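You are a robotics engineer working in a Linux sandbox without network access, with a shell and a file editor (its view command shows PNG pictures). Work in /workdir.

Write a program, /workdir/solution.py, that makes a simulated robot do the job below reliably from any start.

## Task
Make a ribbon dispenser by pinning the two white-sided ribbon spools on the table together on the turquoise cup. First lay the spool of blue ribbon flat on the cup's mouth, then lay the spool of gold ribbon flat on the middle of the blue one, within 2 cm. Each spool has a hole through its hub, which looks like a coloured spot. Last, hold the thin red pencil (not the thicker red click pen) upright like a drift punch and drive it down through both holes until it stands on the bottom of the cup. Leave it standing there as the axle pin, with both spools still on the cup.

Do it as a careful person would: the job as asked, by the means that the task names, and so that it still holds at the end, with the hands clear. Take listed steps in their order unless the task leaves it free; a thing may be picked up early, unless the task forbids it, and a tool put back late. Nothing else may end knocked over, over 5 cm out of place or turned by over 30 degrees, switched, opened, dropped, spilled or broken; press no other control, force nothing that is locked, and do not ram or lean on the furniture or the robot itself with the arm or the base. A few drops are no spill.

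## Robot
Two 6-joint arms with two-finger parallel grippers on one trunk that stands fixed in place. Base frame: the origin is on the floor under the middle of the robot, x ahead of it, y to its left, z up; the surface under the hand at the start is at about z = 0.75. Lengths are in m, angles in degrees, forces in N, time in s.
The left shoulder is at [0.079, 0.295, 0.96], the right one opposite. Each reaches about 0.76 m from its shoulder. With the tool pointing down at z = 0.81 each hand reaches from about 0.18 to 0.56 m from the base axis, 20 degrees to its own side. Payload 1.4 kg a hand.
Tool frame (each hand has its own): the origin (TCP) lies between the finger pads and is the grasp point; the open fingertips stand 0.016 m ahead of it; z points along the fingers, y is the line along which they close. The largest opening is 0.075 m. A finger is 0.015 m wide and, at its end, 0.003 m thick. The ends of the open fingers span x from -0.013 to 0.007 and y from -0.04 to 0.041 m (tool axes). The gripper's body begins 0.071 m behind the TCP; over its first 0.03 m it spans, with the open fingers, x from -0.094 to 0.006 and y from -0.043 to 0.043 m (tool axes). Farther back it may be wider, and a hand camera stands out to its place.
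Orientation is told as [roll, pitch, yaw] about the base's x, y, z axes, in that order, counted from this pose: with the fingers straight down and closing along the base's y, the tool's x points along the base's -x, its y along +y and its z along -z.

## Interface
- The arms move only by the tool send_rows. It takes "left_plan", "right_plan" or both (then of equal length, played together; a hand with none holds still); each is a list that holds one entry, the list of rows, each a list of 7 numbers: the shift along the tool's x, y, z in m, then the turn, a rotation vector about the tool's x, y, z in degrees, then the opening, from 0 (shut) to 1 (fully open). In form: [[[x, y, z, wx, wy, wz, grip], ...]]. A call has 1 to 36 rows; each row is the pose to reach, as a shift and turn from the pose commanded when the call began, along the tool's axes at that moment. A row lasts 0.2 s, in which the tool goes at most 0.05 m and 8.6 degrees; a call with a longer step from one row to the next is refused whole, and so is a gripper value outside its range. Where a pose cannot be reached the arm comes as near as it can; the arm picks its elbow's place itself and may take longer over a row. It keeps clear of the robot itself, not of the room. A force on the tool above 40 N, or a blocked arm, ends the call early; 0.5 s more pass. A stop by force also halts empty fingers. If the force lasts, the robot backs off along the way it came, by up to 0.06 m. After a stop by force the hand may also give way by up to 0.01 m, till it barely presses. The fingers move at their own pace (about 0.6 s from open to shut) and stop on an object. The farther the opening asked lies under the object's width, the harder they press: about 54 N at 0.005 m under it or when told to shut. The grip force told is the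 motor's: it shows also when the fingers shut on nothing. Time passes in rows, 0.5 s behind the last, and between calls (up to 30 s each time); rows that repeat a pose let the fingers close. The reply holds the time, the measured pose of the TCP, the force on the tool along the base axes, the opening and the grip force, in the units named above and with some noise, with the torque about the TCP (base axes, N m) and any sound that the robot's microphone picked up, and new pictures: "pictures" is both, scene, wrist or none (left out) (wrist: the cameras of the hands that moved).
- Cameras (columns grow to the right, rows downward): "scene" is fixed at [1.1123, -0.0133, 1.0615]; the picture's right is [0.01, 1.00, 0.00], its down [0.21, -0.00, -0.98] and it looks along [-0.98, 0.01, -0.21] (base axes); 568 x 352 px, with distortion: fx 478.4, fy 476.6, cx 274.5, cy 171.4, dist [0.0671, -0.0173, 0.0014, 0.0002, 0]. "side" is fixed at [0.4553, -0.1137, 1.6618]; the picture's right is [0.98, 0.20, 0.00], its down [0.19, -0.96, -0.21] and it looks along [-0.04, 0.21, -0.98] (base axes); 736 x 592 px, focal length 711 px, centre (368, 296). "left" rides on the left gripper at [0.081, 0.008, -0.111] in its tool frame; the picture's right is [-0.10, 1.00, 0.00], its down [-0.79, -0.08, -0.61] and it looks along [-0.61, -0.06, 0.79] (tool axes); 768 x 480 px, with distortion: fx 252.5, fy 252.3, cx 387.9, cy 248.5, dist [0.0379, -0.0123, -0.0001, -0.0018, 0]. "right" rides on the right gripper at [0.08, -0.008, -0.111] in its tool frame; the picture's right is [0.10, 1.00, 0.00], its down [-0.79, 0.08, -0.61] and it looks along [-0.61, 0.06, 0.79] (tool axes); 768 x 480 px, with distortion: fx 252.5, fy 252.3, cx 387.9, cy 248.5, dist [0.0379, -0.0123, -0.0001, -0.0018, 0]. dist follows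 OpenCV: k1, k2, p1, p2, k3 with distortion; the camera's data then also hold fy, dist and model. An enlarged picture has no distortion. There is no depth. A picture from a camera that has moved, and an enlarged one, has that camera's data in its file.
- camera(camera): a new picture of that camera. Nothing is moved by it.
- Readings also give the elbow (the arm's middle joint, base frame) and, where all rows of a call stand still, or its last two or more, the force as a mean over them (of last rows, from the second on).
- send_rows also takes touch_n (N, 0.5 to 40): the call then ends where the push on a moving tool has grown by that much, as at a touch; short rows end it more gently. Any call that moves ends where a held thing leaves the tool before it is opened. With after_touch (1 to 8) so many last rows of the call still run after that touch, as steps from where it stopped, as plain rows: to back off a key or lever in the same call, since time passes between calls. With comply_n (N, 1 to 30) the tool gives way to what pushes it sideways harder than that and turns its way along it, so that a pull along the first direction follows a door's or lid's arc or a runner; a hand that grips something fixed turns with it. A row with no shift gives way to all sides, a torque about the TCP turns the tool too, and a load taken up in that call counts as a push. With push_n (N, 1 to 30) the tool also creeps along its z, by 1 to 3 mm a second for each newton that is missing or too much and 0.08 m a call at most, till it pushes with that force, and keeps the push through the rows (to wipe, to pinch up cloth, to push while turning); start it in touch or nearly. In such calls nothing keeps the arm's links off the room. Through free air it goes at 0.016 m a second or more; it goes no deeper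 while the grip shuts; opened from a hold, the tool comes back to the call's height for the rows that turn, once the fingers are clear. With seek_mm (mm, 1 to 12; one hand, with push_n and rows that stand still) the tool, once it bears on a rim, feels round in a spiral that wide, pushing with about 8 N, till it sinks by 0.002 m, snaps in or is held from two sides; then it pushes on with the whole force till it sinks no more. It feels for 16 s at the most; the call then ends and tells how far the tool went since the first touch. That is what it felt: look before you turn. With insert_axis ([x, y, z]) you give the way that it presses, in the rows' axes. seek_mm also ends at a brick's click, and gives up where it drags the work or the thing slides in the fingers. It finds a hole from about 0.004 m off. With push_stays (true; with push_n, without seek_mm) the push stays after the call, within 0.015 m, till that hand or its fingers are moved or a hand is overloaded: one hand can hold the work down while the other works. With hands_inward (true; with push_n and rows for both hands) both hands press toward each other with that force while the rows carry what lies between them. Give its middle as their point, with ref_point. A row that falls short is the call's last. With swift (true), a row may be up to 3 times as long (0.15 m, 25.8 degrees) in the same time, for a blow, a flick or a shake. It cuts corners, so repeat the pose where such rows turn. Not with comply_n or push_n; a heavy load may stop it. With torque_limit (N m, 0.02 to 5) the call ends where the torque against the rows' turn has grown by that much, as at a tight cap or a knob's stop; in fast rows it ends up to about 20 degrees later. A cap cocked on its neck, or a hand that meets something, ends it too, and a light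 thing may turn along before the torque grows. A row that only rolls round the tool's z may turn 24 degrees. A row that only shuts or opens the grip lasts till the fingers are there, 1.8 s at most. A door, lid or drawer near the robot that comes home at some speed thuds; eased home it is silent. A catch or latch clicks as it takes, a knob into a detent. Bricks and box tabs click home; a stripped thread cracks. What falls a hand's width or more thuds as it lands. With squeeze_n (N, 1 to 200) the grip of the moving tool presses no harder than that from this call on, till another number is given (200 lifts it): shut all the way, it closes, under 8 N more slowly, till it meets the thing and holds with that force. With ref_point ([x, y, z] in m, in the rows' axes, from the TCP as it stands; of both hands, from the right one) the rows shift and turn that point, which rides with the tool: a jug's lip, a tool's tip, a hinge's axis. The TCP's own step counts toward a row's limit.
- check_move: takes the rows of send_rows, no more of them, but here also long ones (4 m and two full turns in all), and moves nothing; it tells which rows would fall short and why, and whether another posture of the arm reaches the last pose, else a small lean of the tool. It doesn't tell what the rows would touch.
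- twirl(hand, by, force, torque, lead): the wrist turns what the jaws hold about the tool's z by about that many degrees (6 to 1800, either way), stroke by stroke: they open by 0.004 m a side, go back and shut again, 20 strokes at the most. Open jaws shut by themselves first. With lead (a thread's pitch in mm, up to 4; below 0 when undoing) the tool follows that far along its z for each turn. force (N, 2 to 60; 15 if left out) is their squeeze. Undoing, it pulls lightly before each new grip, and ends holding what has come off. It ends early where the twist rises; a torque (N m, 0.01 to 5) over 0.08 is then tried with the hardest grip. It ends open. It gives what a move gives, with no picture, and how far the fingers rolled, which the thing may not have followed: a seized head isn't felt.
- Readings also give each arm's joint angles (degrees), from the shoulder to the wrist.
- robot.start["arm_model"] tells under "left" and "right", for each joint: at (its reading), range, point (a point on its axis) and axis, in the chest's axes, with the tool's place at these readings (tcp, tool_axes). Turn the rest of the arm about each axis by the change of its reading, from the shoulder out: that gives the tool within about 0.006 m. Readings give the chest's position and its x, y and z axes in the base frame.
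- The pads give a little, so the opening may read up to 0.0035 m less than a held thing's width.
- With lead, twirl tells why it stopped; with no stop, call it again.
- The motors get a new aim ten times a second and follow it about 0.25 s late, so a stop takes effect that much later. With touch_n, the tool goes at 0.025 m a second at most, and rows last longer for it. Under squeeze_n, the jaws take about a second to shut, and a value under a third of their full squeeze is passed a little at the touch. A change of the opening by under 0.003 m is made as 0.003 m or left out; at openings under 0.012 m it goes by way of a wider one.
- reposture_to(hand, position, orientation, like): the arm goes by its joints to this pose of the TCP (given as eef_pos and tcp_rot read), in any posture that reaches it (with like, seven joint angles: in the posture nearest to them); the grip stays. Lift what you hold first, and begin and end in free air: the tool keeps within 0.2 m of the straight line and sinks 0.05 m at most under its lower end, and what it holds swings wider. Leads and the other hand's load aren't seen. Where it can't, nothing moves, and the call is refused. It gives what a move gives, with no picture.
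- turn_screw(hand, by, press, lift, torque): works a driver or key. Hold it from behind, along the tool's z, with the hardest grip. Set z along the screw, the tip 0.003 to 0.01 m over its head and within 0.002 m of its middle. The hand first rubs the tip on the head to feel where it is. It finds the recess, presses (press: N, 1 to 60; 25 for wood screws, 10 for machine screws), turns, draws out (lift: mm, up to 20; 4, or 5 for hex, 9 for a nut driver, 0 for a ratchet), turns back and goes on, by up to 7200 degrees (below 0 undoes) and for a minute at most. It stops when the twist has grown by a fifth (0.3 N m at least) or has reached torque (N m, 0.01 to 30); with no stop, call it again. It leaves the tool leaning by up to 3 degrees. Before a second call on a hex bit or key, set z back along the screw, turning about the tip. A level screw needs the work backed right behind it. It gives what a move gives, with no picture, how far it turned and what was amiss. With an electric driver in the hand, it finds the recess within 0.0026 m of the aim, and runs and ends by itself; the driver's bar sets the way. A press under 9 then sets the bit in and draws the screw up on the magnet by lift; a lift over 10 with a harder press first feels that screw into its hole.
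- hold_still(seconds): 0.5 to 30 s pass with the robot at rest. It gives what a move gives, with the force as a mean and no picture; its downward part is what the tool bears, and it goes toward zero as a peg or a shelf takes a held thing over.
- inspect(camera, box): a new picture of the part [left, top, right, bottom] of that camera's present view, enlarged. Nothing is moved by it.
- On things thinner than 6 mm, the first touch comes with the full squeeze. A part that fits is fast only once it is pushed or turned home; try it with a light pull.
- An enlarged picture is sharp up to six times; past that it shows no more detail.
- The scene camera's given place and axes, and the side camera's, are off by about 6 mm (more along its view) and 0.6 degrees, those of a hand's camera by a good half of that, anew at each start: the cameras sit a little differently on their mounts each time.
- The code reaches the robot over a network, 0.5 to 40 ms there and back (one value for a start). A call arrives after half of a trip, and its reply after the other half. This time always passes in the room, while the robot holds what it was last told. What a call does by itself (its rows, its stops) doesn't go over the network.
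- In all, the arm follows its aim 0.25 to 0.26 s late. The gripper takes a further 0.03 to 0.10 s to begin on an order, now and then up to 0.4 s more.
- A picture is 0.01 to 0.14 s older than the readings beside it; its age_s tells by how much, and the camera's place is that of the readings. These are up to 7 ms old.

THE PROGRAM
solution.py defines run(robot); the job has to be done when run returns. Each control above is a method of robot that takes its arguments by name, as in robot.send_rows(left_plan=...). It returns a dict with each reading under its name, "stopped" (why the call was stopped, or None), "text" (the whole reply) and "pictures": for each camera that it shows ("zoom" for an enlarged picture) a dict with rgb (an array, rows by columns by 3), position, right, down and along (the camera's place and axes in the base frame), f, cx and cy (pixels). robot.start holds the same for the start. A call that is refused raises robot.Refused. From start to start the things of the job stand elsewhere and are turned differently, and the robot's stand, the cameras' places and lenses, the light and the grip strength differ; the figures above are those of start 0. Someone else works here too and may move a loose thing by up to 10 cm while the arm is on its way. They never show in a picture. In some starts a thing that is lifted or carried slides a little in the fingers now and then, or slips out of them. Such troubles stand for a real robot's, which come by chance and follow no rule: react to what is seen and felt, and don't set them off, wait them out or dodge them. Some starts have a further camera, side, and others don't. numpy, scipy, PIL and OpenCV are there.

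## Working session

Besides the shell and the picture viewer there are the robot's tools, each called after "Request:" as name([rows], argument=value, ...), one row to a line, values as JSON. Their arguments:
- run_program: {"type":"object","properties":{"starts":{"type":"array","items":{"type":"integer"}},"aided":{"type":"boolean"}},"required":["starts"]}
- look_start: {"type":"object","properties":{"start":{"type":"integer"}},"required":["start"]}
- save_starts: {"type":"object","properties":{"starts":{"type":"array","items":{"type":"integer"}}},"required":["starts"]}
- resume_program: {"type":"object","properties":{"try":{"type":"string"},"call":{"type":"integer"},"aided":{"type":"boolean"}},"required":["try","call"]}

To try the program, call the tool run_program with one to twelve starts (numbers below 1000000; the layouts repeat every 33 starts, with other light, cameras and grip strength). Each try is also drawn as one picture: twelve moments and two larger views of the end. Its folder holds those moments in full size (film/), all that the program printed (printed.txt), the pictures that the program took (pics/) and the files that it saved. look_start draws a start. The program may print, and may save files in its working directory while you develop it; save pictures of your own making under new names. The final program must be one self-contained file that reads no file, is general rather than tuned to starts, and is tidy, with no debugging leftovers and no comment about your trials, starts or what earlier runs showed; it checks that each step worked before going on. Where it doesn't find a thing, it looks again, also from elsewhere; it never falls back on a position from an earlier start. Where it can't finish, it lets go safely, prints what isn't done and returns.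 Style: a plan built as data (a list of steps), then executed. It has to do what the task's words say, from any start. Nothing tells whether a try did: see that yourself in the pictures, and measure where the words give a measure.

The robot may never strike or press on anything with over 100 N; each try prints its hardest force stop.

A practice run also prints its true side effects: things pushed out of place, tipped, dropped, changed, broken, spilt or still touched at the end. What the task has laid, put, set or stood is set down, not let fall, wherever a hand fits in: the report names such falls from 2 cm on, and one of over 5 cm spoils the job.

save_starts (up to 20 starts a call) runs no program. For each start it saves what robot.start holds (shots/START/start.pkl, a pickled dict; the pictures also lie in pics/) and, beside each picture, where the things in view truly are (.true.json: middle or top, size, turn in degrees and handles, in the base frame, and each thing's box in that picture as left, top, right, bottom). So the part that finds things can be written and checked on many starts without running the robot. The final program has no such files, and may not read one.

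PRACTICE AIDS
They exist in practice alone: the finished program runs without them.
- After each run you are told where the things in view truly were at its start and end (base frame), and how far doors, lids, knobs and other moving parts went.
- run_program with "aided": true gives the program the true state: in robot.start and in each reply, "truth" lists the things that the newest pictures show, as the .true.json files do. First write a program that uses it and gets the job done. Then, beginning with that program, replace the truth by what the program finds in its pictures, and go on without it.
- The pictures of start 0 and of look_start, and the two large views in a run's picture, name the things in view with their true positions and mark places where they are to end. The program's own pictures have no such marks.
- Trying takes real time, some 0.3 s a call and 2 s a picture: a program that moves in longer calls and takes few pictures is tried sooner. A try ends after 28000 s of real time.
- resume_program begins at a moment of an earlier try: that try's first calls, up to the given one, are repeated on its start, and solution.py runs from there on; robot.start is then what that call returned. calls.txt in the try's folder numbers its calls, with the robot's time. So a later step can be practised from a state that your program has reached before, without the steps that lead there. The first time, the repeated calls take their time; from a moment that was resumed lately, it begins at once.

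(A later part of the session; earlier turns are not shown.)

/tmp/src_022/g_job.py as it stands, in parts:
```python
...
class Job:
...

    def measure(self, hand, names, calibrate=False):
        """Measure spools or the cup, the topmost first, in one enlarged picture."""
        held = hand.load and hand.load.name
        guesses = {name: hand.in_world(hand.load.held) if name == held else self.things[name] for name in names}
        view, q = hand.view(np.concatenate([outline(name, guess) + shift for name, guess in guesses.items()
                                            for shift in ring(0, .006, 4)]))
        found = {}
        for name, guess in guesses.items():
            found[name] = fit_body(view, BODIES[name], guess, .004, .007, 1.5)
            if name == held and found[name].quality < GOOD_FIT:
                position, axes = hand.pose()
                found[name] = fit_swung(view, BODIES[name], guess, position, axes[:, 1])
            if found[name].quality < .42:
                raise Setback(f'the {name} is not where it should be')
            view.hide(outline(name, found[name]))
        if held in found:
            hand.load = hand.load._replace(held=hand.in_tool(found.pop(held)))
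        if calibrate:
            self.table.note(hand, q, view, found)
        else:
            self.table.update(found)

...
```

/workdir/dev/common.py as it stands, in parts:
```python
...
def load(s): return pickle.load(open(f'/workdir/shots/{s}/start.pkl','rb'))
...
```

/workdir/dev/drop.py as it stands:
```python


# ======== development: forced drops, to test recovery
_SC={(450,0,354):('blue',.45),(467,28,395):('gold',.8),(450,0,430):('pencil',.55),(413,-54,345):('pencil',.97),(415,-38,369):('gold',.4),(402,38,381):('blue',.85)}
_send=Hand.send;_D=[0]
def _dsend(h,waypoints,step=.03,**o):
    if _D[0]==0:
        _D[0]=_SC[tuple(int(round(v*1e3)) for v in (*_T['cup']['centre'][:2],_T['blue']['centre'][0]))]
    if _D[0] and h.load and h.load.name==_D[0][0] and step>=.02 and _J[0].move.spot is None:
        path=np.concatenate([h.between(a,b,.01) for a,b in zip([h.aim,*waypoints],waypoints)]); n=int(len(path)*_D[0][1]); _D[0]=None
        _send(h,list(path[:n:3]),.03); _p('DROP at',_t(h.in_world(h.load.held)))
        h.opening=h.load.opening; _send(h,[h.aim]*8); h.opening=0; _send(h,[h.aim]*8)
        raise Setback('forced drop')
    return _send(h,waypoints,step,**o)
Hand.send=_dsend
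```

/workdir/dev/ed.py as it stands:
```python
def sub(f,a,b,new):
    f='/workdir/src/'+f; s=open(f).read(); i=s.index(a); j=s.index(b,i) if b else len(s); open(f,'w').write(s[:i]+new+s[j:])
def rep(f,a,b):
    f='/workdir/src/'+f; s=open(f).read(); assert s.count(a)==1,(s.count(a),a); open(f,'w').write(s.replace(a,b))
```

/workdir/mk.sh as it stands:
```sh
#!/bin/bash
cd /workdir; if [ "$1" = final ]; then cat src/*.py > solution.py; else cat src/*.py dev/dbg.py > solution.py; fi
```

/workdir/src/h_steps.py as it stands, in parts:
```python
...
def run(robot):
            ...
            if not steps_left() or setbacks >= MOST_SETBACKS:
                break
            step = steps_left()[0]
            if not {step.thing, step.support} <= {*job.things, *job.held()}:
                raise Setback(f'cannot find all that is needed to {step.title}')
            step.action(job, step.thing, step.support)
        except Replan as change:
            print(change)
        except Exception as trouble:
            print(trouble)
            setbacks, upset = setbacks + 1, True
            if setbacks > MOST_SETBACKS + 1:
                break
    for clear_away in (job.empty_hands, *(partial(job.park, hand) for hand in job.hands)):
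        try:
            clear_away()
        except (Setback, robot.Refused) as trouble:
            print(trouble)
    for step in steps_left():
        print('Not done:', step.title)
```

```bash
cd /workdir; python3 - <<'E'
exec(open('dev/ed.py').read())
rep('g_job.py','''    def measure(self, hand, names, calibrate=False):
        """Measure spools or the cup, the topmost first, in one enlarged picture."""
        held = hand.load and hand.load.name
''','''    def measure(self, hand, names, calibrate=False):
        """Measure spools or the cup, the topmost first, in one enlarged picture; a lone one has to fit better."""
        held = hand.load and hand.load.name
        least_quality = .42 if held or len(names) > 1 else .57
''')
rep('g_job.py',"            if found[name].quality < .42:","            if found[name].quality < least_quality:")
rep('../dev/drop.py',"and step>=.02 and","and step>=.02 and not o and h.opening==0 and")
E
./mk.sh; cat dev/drop.py >> solution.py
```

```text
(no output)
```

Request:
run_program(starts=[68,70,74,75], aided=true)

```text
start 68: the program ran to its end; ended at 297 s after 199 calls; force stops 0; side effects: none; picture: runs/025_start68/film.png
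truly, at the start (base frame, m): blue ribbon spool middle [0.354, 0.016, 0.768], turned 89.0 degrees; brush water cup middle [0.45, 0.0, 0.799], turned -90.0 degrees; gold ribbon spool middle [0.543, 0.125, 0.768], turned -146.0 degrees; pencil middle [0.451, -0.12, 0.76], turned -90.0 degrees; water cup top [0.45, 0.0, 0.76], turned -90.0 degrees; purple tasselled tag middle [0.41, 0.305, 0.832], turned -90.0 degrees; blue album back cover middle [0.457, 0.268, 0.814], turned to 0.0 degrees (shut 0.0, open 120.0); pocket album page middle [0.411, 0.3, 0.807], turned to 0.0 degrees (shut 0.0, open 120.0); pale blue album page middle [0.444, 0.297, 0.813], turned to 0.0 degrees (shut 0.0, open 120.0); winter mini album middle [0.416, 0.333, 0.821], turned -90.0 degrees; teal album cover middle [0.38, 0.342, 0.818], turned to -0.0 degrees (shut 0.0, open 150.0); lilac vellum scrap middle [0.336, 0.293, 0.756], its own corners [[0.315, 0.313, 0.756], [0.329, 0.284, 0.756], [0.355, 0.267, 0.756], [0.344, 0.307, 0.756]], 100% lying open; silver yarn wrap middle [0.48, 0.339, 0.86], turned to 0.0 degrees (shut 0.0, open 170.0); thick yarn strands middle [0.461, 0.345, 0.848], turned to -0.0 degrees (shut 0.0, open 170.0); long yarn tassel middle [0.481, 0.333, 0.83], turned to -0.0 degrees (shut 0.0, open 190.0); upper yarn knot middle [0.49, 0.356, 0.86], turned to 0.0 degrees (shut 0.0, open 190.0)
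truly, at the end (base frame, m): blue ribbon spool middle [0.45, 0.001, 0.853], turned 87.0 degrees; brush water cup middle [0.45, 0.0, 0.799], turned -90.0 degrees; gold ribbon spool middle [0.45, 0.0, 0.877], turned 174.0 degrees; pencil middle [0.446, 0.001, 0.846], turned -2.0 degrees; water cup top [0.45, 0.0, 0.76], turned -90.0 degrees; teal album cover middle [0.38, 0.342, 0.818], turned to -0.0 degrees (shut 0.0, open 150.0); thick yarn strands middle [0.461, 0.345, 0.848], turned to -0.0 degrees (shut 0.0, open 170.0); purple tasselled tag middle [0.41, 0.305, 0.832], turned -90.0 degrees; winter mini album middle [0.416, 0.333, 0.821], turned -90.0 degrees; silver yarn wrap middle [0.48, 0.339, 0.86], turned to 0.0 degrees (shut 0.0, open 170.0); upper yarn knot middle [0.49, 0.356, 0.86], turned to 0.0 degrees (shut 0.0, open 190.0); round album tag middle [0.406, 0.379, 0.802], turned to 0.0 degrees (shut 0.0, open 150.0); pocket album page middle [0.411, 0.3, 0.807], turned to 0.0 degrees (shut 0.0, open 120.0); pale blue album page middle [0.444, 0.297, 0.813], turned to 0.0 degrees (shut 0.0, open 120.0); long yarn tassel middle [0.481, 0.333, 0.83], turned to -0.0 degrees (shut 0.0, open 190.0); blue album back cover middle [0.457, 0.268, 0.814], turned to 0.0 degrees (shut 0.0, open 120.0)
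truly, parts that move: blue album back cover turns from 0 (shut) to 120 (open) degrees: 0 at the start, 0 to 0 on the way, 0 at the end; pocket album page turns from 0 (shut) to 120 (open) degrees: 0 at the start, 0 to 0 on the way, 0 at the end; pale blue album page turns from 0 (shut) to 120 (open) degrees: 0 at the start, 0 to 0 on the way, 0 at the end; teal album cover turns from 0 (shut) to 150 (open) degrees: -0 at the start, -0 to -0 on the way, -0 at the end; silver yarn wrap turns from 0 (shut) to 170 (open) degrees: 0 at the start, 0 to 0 on the way, 0 at the end; thick yarn strands turns from 0 (shut) to 170 (open) degrees: -0 at the start, -0 to -0 on the way, -0 at the end; long yarn tassel turns from 0 (shut) to 190 (open) degrees: -0 at the start, -0 to -0 on the way, -0 at the end; upper yarn knot turns from 0 (shut) to 190 (open) degrees: 0 at the start, 0 to 0 on the way, 0 at the end
forced drop
looking again for: pencil

start 70: the program ran to its end; ended at 361 s after 229 calls; force stops 0; side effects: none; picture: runs/025_start70/film.png
truly, at the start (base frame, m): blue ribbon spool middle [0.395, 0.171, 0.768], turned 102.0 degrees; brush water cup middle [0.467, 0.028, 0.799], turned -76.0 degrees; gold ribbon spool middle [0.61, 0.128, 0.768], turned 56.0 degrees; pencil middle [0.501, -0.12, 0.76], turned -90.0 degrees; water cup top [0.467, 0.028, 0.76], turned -76.0 degrees; purple tasselled tag middle [0.46, 0.305, 0.832], turned -90.0 degrees; teal album cover middle [0.43, 0.342, 0.818], turned to -0.0 degrees (shut 0.0, open 150.0); lilac vellum scrap middle [0.386, 0.293, 0.756], its own corners [[0.365, 0.313, 0.756], [0.379, 0.284, 0.756], [0.405, 0.267, 0.756], [0.394, 0.307, 0.756]], 100% lying open; pocket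 album page middle [0.461, 0.3, 0.807], turned to 0.0 degrees (shut 0.0, open 120.0); winter mini album middle [0.466, 0.333, 0.821], turned -90.0 degrees; blue album back cover middle [0.507, 0.268, 0.814], turned to 0.0 degrees (shut 0.0, open 120.0); pale blue album page middle [0.494, 0.297, 0.813], turned to 0.0 degrees (shut 0.0, open 120.0); thick yarn strands middle [0.511, 0.345, 0.848], turned to -0.0 degrees (shut 0.0, open 170.0); silver yarn wrap middle [0.53, 0.339, 0.86], turned to 0.0 degrees (shut 0.0, open 170.0); round album tag middle [0.456, 0.379, 0.802], turned to 0.0 degrees (shut 0.0, open 150.0); long yarn tassel middle [0.531, 0.333, 0.83], turned to -0.0 degrees (shut 0.0, open 190.0)
truly, at the end (base frame, m): blue ribbon spool middle [0.469, 0.027, 0.853], turned 71.0 degrees; brush water cup middle [0.467, 0.028, 0.799], turned -76.0 degrees; gold ribbon spool middle [0.467, 0.026, 0.877], turned -128.0 degrees; pencil middle [0.463, 0.026, 0.846], turned 12.0 degrees; water cup top [0.467, 0.028, 0.76], turned -76.0 degrees; teal album cover middle [0.43, 0.342, 0.818], turned to -0.0 degrees (shut 0.0, open 150.0); purple tasselled tag middle [0.46, 0.305, 0.832], turned -90.0 degrees; winter mini album middle [0.466, 0.333, 0.821], turned -90.0 degrees; thick yarn strands middle [0.511, 0.345, 0.848], turned to -0.0 degrees (shut 0.0, open 170.0); round album tag middle [0.456, 0.379, 0.802], turned to 0.0 degrees (shut 0.0, open 150.0); pocket album page middle [0.461, 0.3, 0.807], turned to 0.0 degrees (shut 0.0, open 120.0); silver yarn wrap middle [0.53, 0.339, 0.86], turned to 0.0 degrees (shut 0.0, open 170.0); upper yarn knot middle [0.54, 0.356, 0.86], turned to 0.0 degrees (shut 0.0, open 190.0); pale blue album page middle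 [0.494, 0.297, 0.813], turned to 0.0 degrees (shut 0.0, open 120.0); lilac vellum scrap middle [0.386, 0.293, 0.756], its own corners [[0.365, 0.313, 0.756], [0.379, 0.284, 0.756], [0.405, 0.267, 0.756], [0.394, 0.307, 0.756]], 100% lying open; long yarn tassel middle [0.531, 0.333, 0.83], turned to -0.0 degrees (shut 0.0, open 190.0)
truly, parts that move: teal album cover turns from 0 (shut) to 150 (open) degrees: -0 at the start, -0 to -0 on the way, -0 at the end; pocket album page turns from 0 (shut) to 120 (open) degrees: 0 at the start, 0 to 0 on the way, 0 at the end; blue album back cover turns from 0 (shut) to 120 (open) degrees: 0 at the start, 0 to 0 on the way, 0 at the end; pale blue album page turns from 0 (shut) to 120 (open) degrees: 0 at the start, 0 to 0 on the way, 0 at the end; thick yarn strands turns from 0 (shut) to 170 (open) degrees: -0 at the start, -0 to -0 on the way, -0 at the end; silver yarn wrap turns from 0 (shut) to 170 (open) degrees: 0 at the start, 0 to 0 on the way, 0 at the end; round album tag turns from 0 (shut) to 150 (open) degrees: 0 at the start, 0 to 0 on the way, 0 at the end; long yarn tassel turns from 0 (shut) to 190 (open) degrees: -0 at the start, -0 to -0 on the way, -0 at the end
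things about the gold are not as they were
forced drop
stopped in row 9 (right hand): the held thing left the tool; the commanded pose is now the measured one

start 74: the program ran to its end; ended at 287 s after 193 calls; force stops 0; side effects: none; picture: runs/025_start74/film.png
truly, at the start (base frame, m): blue ribbon spool middle [0.369, 0.059, 0.768], turned -19.0 degrees; brush water cup middle [0.415, -0.038, 0.799], turned -90.0 degrees; gold ribbon spool middle [0.607, 0.028, 0.768], turned 91.0 degrees; pencil middle [0.501, -0.12, 0.76], turned -90.0 degrees; water cup top [0.415, -0.038, 0.76], turned -90.0 degrees; purple tasselled tag middle [0.46, 0.305, 0.832], turned -90.0 degrees; lilac vellum scrap middle [0.386, 0.293, 0.756], its own corners [[0.365, 0.313, 0.756], [0.379, 0.284, 0.756], [0.405, 0.267, 0.756], [0.394, 0.307, 0.756]], 100% lying open; pocket album page middle [0.461, 0.3, 0.807], turned to 0.0 degrees (shut 0.0, open 120.0); teal album cover middle [0.43, 0.342, 0.818], turned to -0.0 degrees (shut 0.0, open 150.0); winter mini album middle [0.466, 0.333, 0.821], turned -90.0 degrees; blue album back cover middle [0.507, 0.268, 0.814], turned to 0.0 degrees (shut 0.0, open 120.0); pale blue album page middle [0.494, 0.297, 0.813], turned to 0.0 degrees (shut 0.0, open 120.0); thick yarn strands middle [0.511, 0.345, 0.848], turned to -0.0 degrees (shut 0.0, open 170.0); silver yarn wrap middle [0.53, 0.339, 0.86], turned to 0.0 degrees (shut 0.0, open 170.0); long yarn tassel middle [0.531, 0.333, 0.83], turned to -0.0 degrees (shut 0.0, open 190.0); round album tag middle [0.456, 0.379, 0.802], turned to 0.0 degrees (shut 0.0, open 150.0)
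truly, at the end (base frame, m): blue ribbon spool middle [0.415, -0.038, 0.853], turned 12.0 degrees; brush water cup middle [0.415, -0.038, 0.799], turned -90.0 degrees; gold ribbon spool middle [0.413, -0.035, 0.877], turned 71.0 degrees; pencil middle [0.412, -0.039, 0.846], turned 33.0 degrees; water cup top [0.415, -0.038, 0.76], turned -90.0 degrees; teal album cover middle [0.43, 0.342, 0.818], turned to -0.0 degrees (shut 0.0, open 150.0); purple tasselled tag middle [0.46, 0.305, 0.832], turned -90.0 degrees; winter mini album middle [0.466, 0.333, 0.821], turned -90.0 degrees; thick yarn strands middle [0.511, 0.345, 0.848], turned to -0.0 degrees (shut 0.0, open 170.0); pocket album page middle [0.461, 0.3, 0.807], turned to 0.0 degrees (shut 0.0, open 120.0); round album tag middle [0.456, 0.379, 0.802], turned to 0.0 degrees (shut 0.0, open 150.0); silver yarn wrap middle [0.53, 0.339, 0.86], turned to 0.0 degrees (shut 0.0, open 170.0); upper yarn knot middle [0.54, 0.356, 0.86], turned to 0.0 degrees (shut 0.0, open 190.0); pale blue album page middle [0.494, 0.297, 0.813], turned to 0.0 degrees (shut 0.0, open 120.0); lilac vellum scrap middle [0.386, 0.293, 0.756], its own corners [[0.365, 0.313, 0.756], [0.379, 0.284, 0.756], [0.405, 0.267, 0.756], [0.394, 0.307, 0.756]], 100% lying open; long yarn tassel middle [0.531, 0.333, 0.83], turned to -0.0 degrees (shut 0.0, open 190.0)
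truly, parts that move: pocket album page turns from 0 (shut) to 120 (open) degrees: 0 at the start, 0 to 0 on the way, 0 at the end; teal album cover turns from 0 (shut) to 150 (open) degrees: -0 at the start, -0 to -0 on the way, -0 at the end; blue album back cover turns from 0 (shut) to 120 (open) degrees: 0 at the start, 0 to 0 on the way, 0 at the end; pale blue album page turns from 0 (shut) to 120 (open) degrees: 0 at the start, 0 to 0 on the way, 0 at the end; thick yarn strands turns from 0 (shut) to 170 (open) degrees: -0 at the start, -0 to -0 on the way, -0 at the end; silver yarn wrap turns from 0 (shut) to 170 (open) degrees: 0 at the start, 0 to 0 on the way, 0 at the end; long yarn tassel turns from 0 (shut) to 190 (open) degrees: -0 at the start, -0 to -0 on the way, -0 at the end; round album tag turns from 0 (shut) to 150 (open) degrees: 0 at the start, 0 to 0 on the way, 0 at the end
forced drop

start 75: the program ran to its end; ended at 271 s after 183 calls; force stops 0; side effects: none; picture: runs/025_start75/film.png
truly, at the start (base frame, m): blue ribbon spool middle [0.381, 0.14, 0.768], turned 178.0 degrees; brush water cup middle [0.402, 0.038, 0.799], turned 127.0 degrees; gold ribbon spool middle [0.569, 0.192, 0.768], turned -164.0 degrees; pencil middle [0.501, -0.07, 0.76], turned -90.0 degrees; water cup top [0.402, 0.038, 0.76], turned 127.0 degrees; purple tasselled tag middle [0.46, 0.355, 0.832], turned -90.0 degrees; pocket album page middle [0.461, 0.35, 0.807], turned to 0.0 degrees (shut 0.0, open 120.0); blue album back cover middle [0.507, 0.318, 0.814], turned to 0.0 degrees (shut 0.0, open 120.0); winter mini album middle [0.466, 0.383, 0.821], turned -90.0 degrees; lilac vellum scrap middle [0.386, 0.343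, 0.756], its own corners [[0.365, 0.363, 0.756], [0.379, 0.334, 0.756], [0.405, 0.317, 0.756], [0.394, 0.357, 0.756]], 100% lying open; teal album cover middle [0.43, 0.392, 0.818], turned to -0.0 degrees (shut 0.0, open 150.0); pale blue album page middle [0.494, 0.347, 0.813], turned to 0.0 degrees (shut 0.0, open 120.0); thick yarn strands middle [0.511, 0.395, 0.848], turned to -0.0 degrees (shut 0.0, open 170.0); silver yarn wrap middle [0.53, 0.389, 0.86], turned to 0.0 degrees (shut 0.0, open 170.0); long yarn tassel middle [0.531, 0.383, 0.83], turned to -0.0 degrees (shut 0.0, open 190.0); round album tag middle [0.456, 0.429, 0.802], turned to 0.0 degrees (shut 0.0, open 150.0)
truly, at the end (base frame, m): blue ribbon spool middle [0.409, 0.041, 0.853], turned -150.0 degrees; brush water cup middle [0.403, 0.033, 0.799], turned 124.0 degrees; gold ribbon spool middle [0.409, 0.043, 0.877], turned 135.0 degrees; pencil middle [0.409, 0.038, 0.846], turned 74.0 degrees; water cup top [0.403, 0.033, 0.76], turned 124.0 degrees; teal album cover middle [0.43, 0.392, 0.818], turned to -0.0 degrees (shut 0.0, open 150.0); purple tasselled tag middle [0.46, 0.355, 0.832], turned -90.0 degrees; winter mini album middle [0.466, 0.383, 0.821], turned -90.0 degrees; pocket album page middle [0.461, 0.35, 0.807], turned to 0.0 degrees (shut 0.0, open 120.0); thick yarn strands middle [0.511, 0.395, 0.848], turned to -0.0 degrees (shut 0.0, open 170.0); silver yarn wrap middle [0.53, 0.389, 0.86], turned to 0.0 degrees (shut 0.0, open 170.0); round album tag middle [0.456, 0.429, 0.802], turned to 0.0 degrees (shut 0.0, open 150.0); pale blue album page middle [0.494, 0.347, 0.813], turned to 0.0 degrees (shut 0.0, open 120.0); upper yarn knot middle [0.54, 0.406, 0.86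], turned to 0.0 degrees (shut 0.0, open 190.0); blue album back cover middle [0.507, 0.318, 0.814], turned to 0.0 degrees (shut 0.0, open 120.0); long yarn tassel middle [0.531, 0.383, 0.83], turned to -0.0 degrees (shut 0.0, open 190.0)
truly, parts that move: pocket album page turns from 0 (shut) to 120 (open) degrees: 0 at the start, 0 to 0 on the way, 0 at the end; blue album back cover turns from 0 (shut) to 120 (open) degrees: 0 at the start, 0 to 0 on the way, 0 at the end; teal album cover turns from 0 (shut) to 150 (open) degrees: -0 at the start, -0 to -0 on the way, -0 at the end; pale blue album page turns from 0 (shut) to 120 (open) degrees: 0 at the start, 0 to 0 on the way, 0 at the end; thick yarn strands turns from 0 (shut) to 170 (open) degrees: -0 at the start, -0 to -0 on the way, -0 at the end; silver yarn wrap turns from 0 (shut) to 170 (open) degrees: 0 at the start, 0 to 0 on the way, 0 at the end; long yarn tassel turns from 0 (shut) to 190 (open) degrees: -0 at the start, -0 to -0 on the way, -0 at the end; round album tag turns from 0 (shut) to 150 (open) degrees: 0 at the start, 0 to 0 on the way, 0 at the end
things about the blue are not as they were
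forced drop
```

```bash
cd /workdir && ./mk.sh; grep -B7 -A4 STOP runs/025_start70/trace.txt | cut -c1-170; grep -A3 DROP runs/025*/trace.txt | grep "DROP\|MOVED" | cut -c1-130; grep -B6 -A8 "raised Replan('looking again for: pencil" runs/025_start68/trace.txt | cut -c1-160 | tail -12; tail -12 runs/025_start68/trace.txt | cut -c1-160
```

```text
 243.0 #142   settle [353,-23,822] err [-0.6  1.   0.3] 0.6
 243.0 #143 pencil [353.6   1.  760. ] tilt [ -0.5 -57.3] q1.00 TRUE pencil [359,-85,760] y-90 t18
 244.4 #144   settle [353,-21,790] err [-0.6 -1.3 -1.1] 0.3
 244.4 #145 pencil [353.3   1.  760. ] tilt [ -0.4 -57.3] q1.00 TRUE pencil [359,-85,760] y-90 t18
 245.9 #146   settle [353,-21,777] err [ 0.4  0.1 -0.1] 0.2
 247.0 #147   nudge [353,-21,772] err [0.5 0.7 2.4] F [0.2, -0.4, 3.0]
 249.9 #148 closed pencil 0.0069 26.7
 249.9 #149 STOP stopped in row 9 (right hand): the held thing left the tool; the commanded pose is now the measured one
 252.6 #149 settle raised Setback('stopped in row 9 (right hand): the held thing left the tool; the commanded pose is now the measured one')
 259.5 #151   travel right [360,-270,1020] err [1.3 1.9 2.8]
 261.8 #153 look right cup[461,25,841] blue[465,24,865] gold[464,24,889] pencil[355,6,760]  off [-0.1  0.2 -0.5  1.7 -0.4  2.7]
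 261.8 #153 MOVE pencil 1.18 right lean -8 turn 0 take 89 spot None put 70.0
runs/025_start68/trace.txt:  53.9 #34 DROP at [363.5   9.  875.5] tilt [0.2 0.1] q0.85
runs/025_start70/trace.txt: 115.8 #72 DROP at [524.   29.9 918.4] tilt [ 0.4 -0.3] q0.84
runs/025_start74/trace.txt:  88.9 #62 DROP at [565.2  71.6 925.3] tilt [ 0.2 -0.2] q0.84
runs/025_start75/trace.txt:  62.4 #40 DROP at [418.7  41.  898.7] tilt [ 0.9 -0.3] q0.82
 274.0 #187   nudge [437,-10,918] err [ 0.3 -0.7  0.6] F [-0.2, 1.3, 2.5]
 275.1 #188   nudge [437,-10,916] err [-0.4  0.5  1.4] F [-1.8, -0.5, 2.6]
 276.2 #189   nudge [437,-10,914] err [ 1.2 -0.2  2.9] F [-2.2, -2.4, 3.3]
 276.2 #190 !! MOVED pencil [452,1,846] [446,1,846]
 278.4 #190 let go
 281.5 #191   settle [369,-10,927] err [ 0.3 -0.3 -0.1] 0.3
 281.5 #192 measure left gold [453.5  -6.8 888.8] tilt [ 0.5 -0.1] q0.74 blue [453.3  -5.9 864.8] tilt [ 0.6 -0. ] q0.84 cup [452.9  -6.2 840.9] tilt [ 0.6 -0.4
 281.5 #193 look left cup[452,-8,840] blue[453,-7,864] gold[453,-8,888] pencil[451,-10,928] unsure pencil off [-0.3 -0.3 -0.1 -1.5 -1.2 -3. ]
 286.8 #195   travel left [330,360,1020] err [-1.3 -1.9 -0.3]
 291.7 #196   travel right [360,-270,1020] err [-3.5 -0.7  1.4]
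 293.8 #198 look right cup[455,-7,841] blue[455,-7,865] gold[456,-8,889] pencil[449,-4,925]  off [-0.3 -0.1 -0.5  1.8 -3.7 -0.1]
 296.7 #199   travel right [330,-360,1020] err [-0.6 -1.4  1.5]
```

```bash
cd /workdir && python3 - <<'E'
exec(open('dev/ed.py').read())
rep('h_steps.py','''        except (Setback, robot.Refused) as trouble:
            print(trouble)
    for step''','''        except Exception as trouble:
            print(trouble)
    for step''')
E
./mk.sh final; cat > dev/lint.py <<'E'
import ast,re,collections
s=open('/workdir/solution.py').read(); t=ast.parse(s)
print('lines',s.count('\n'),'long',[i+1 for i,l in enumerate(s.split('\n')) if len(l)>120 or l!=l.rstrip()])
loads=collections.Counter(n.id for n in ast.walk(t) if isinstance(n,ast.Name) and isinstance(n.ctx,ast.Load))+collections.Counter(n.attr for n in ast.walk(t) if isinstance(n,ast.Attribute) and isinstance(n.ctx,ast.Load))
d=set()
for n in ast.walk(t):
    if isinstance(n,(ast.FunctionDef,ast.ClassDef)): d.add(n.name)
    if isinstance(n,ast.alias): d.add(n.asname or n.name)
    if isinstance(n,ast.Name) and isinstance(n.ctx,ast.Store): d.add(n.id)
    if isinstance(n,ast.Attribute) and isinstance(n.ctx,ast.Store): d.add(n.attr)
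print('unused',sorted(x for x in d if not loads[x]))
import builtins
top={n.id for x in t.body for n in ast.walk(x) if isinstance(x,ast.Assign) and isinstance(n,ast.Name)}|{x.name for x in t.body if isinstance(x,(ast.FunctionDef,ast.ClassDef))}|{a.asname or a.name for x in t.body if isinstance(x,(ast.Import,ast.ImportFrom)) for a in x.names}|set(dir(builtins))
for f in [f for x in t.body for f in ([x] if isinstance(x,ast.FunctionDef) else x.body if isinstance(x,ast.ClassDef) else []) if isinstance(f,ast.FunctionDef)]:
    st={n.id for n in ast.walk(f) if isinstance(n,ast.Name) and isinstance(n.ctx,ast.Store)}|{n.arg for n in ast.walk(f) if isinstance(n,ast.arg)}|{n.name for n in ast.walk(f) if isinstance(n,(ast.FunctionDef,ast.ExceptHandler)) and n is not f}
    ld={n.id for n in ast.walk(f) if isinstance(n,ast.Name) and isinstance(n.ctx,ast.Load)}
    if st-ld-{'_','self',None} or ld-st-top: print(f.name,'unused',st-ld-{'_','self',None},'undefined',ld-st-top)
print('blank runs',[s[:m.start()].count('\n') for m in re.finditer(r'\n{4,}',s)], 'ends',repr(s[-30:]))
E
python3 dev/lint.py; grep -n "# ----" -B3 -A1 solution.py | head -20; grep -n "open(\|pickle\|import" solution.py
```

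```text
lines 1799 long []
unused ['_', '__init__']
blank runs [] ends "rint('Not done:', step.title)\n"
34-FINGERS_DOWN = np.diag([-1., 1., -1.])
35-
36-
37:# ---------------------------------------------------------------- geometry
38-
--
142-    return np.stack([np.interp(at, run, column) for column in corners.T], -1)
143-
144-
145:# ---------------------------------------------------------------- pictures
146-
--
276-    return [int(value) for value in np.r_[corner, corner + share * view.size]]
277-
278-
279:# ---------------------------------------------------------------- finding things
280-
--
517-    return {'pencil': Thing(shaft[1] + PENCIL_CAP * UP, -UP)}
518-
6:from collections import Counter, namedtuple
7:from contextlib import suppress
8:from functools import partial
10:import cv2
11:import numpy as np
12:from scipy.ndimage import distance_transform_edt, map_coordinates
13:from scipy.optimize import least_squares
14:from scipy.spatial.transform import Rotation
```

```bash
cd /workdir; cp solution.py dev/final_v1.py; md5sum solution.py
```

```text
89797cbc8ac378fdaa48358f6fc88cce  solution.py
```

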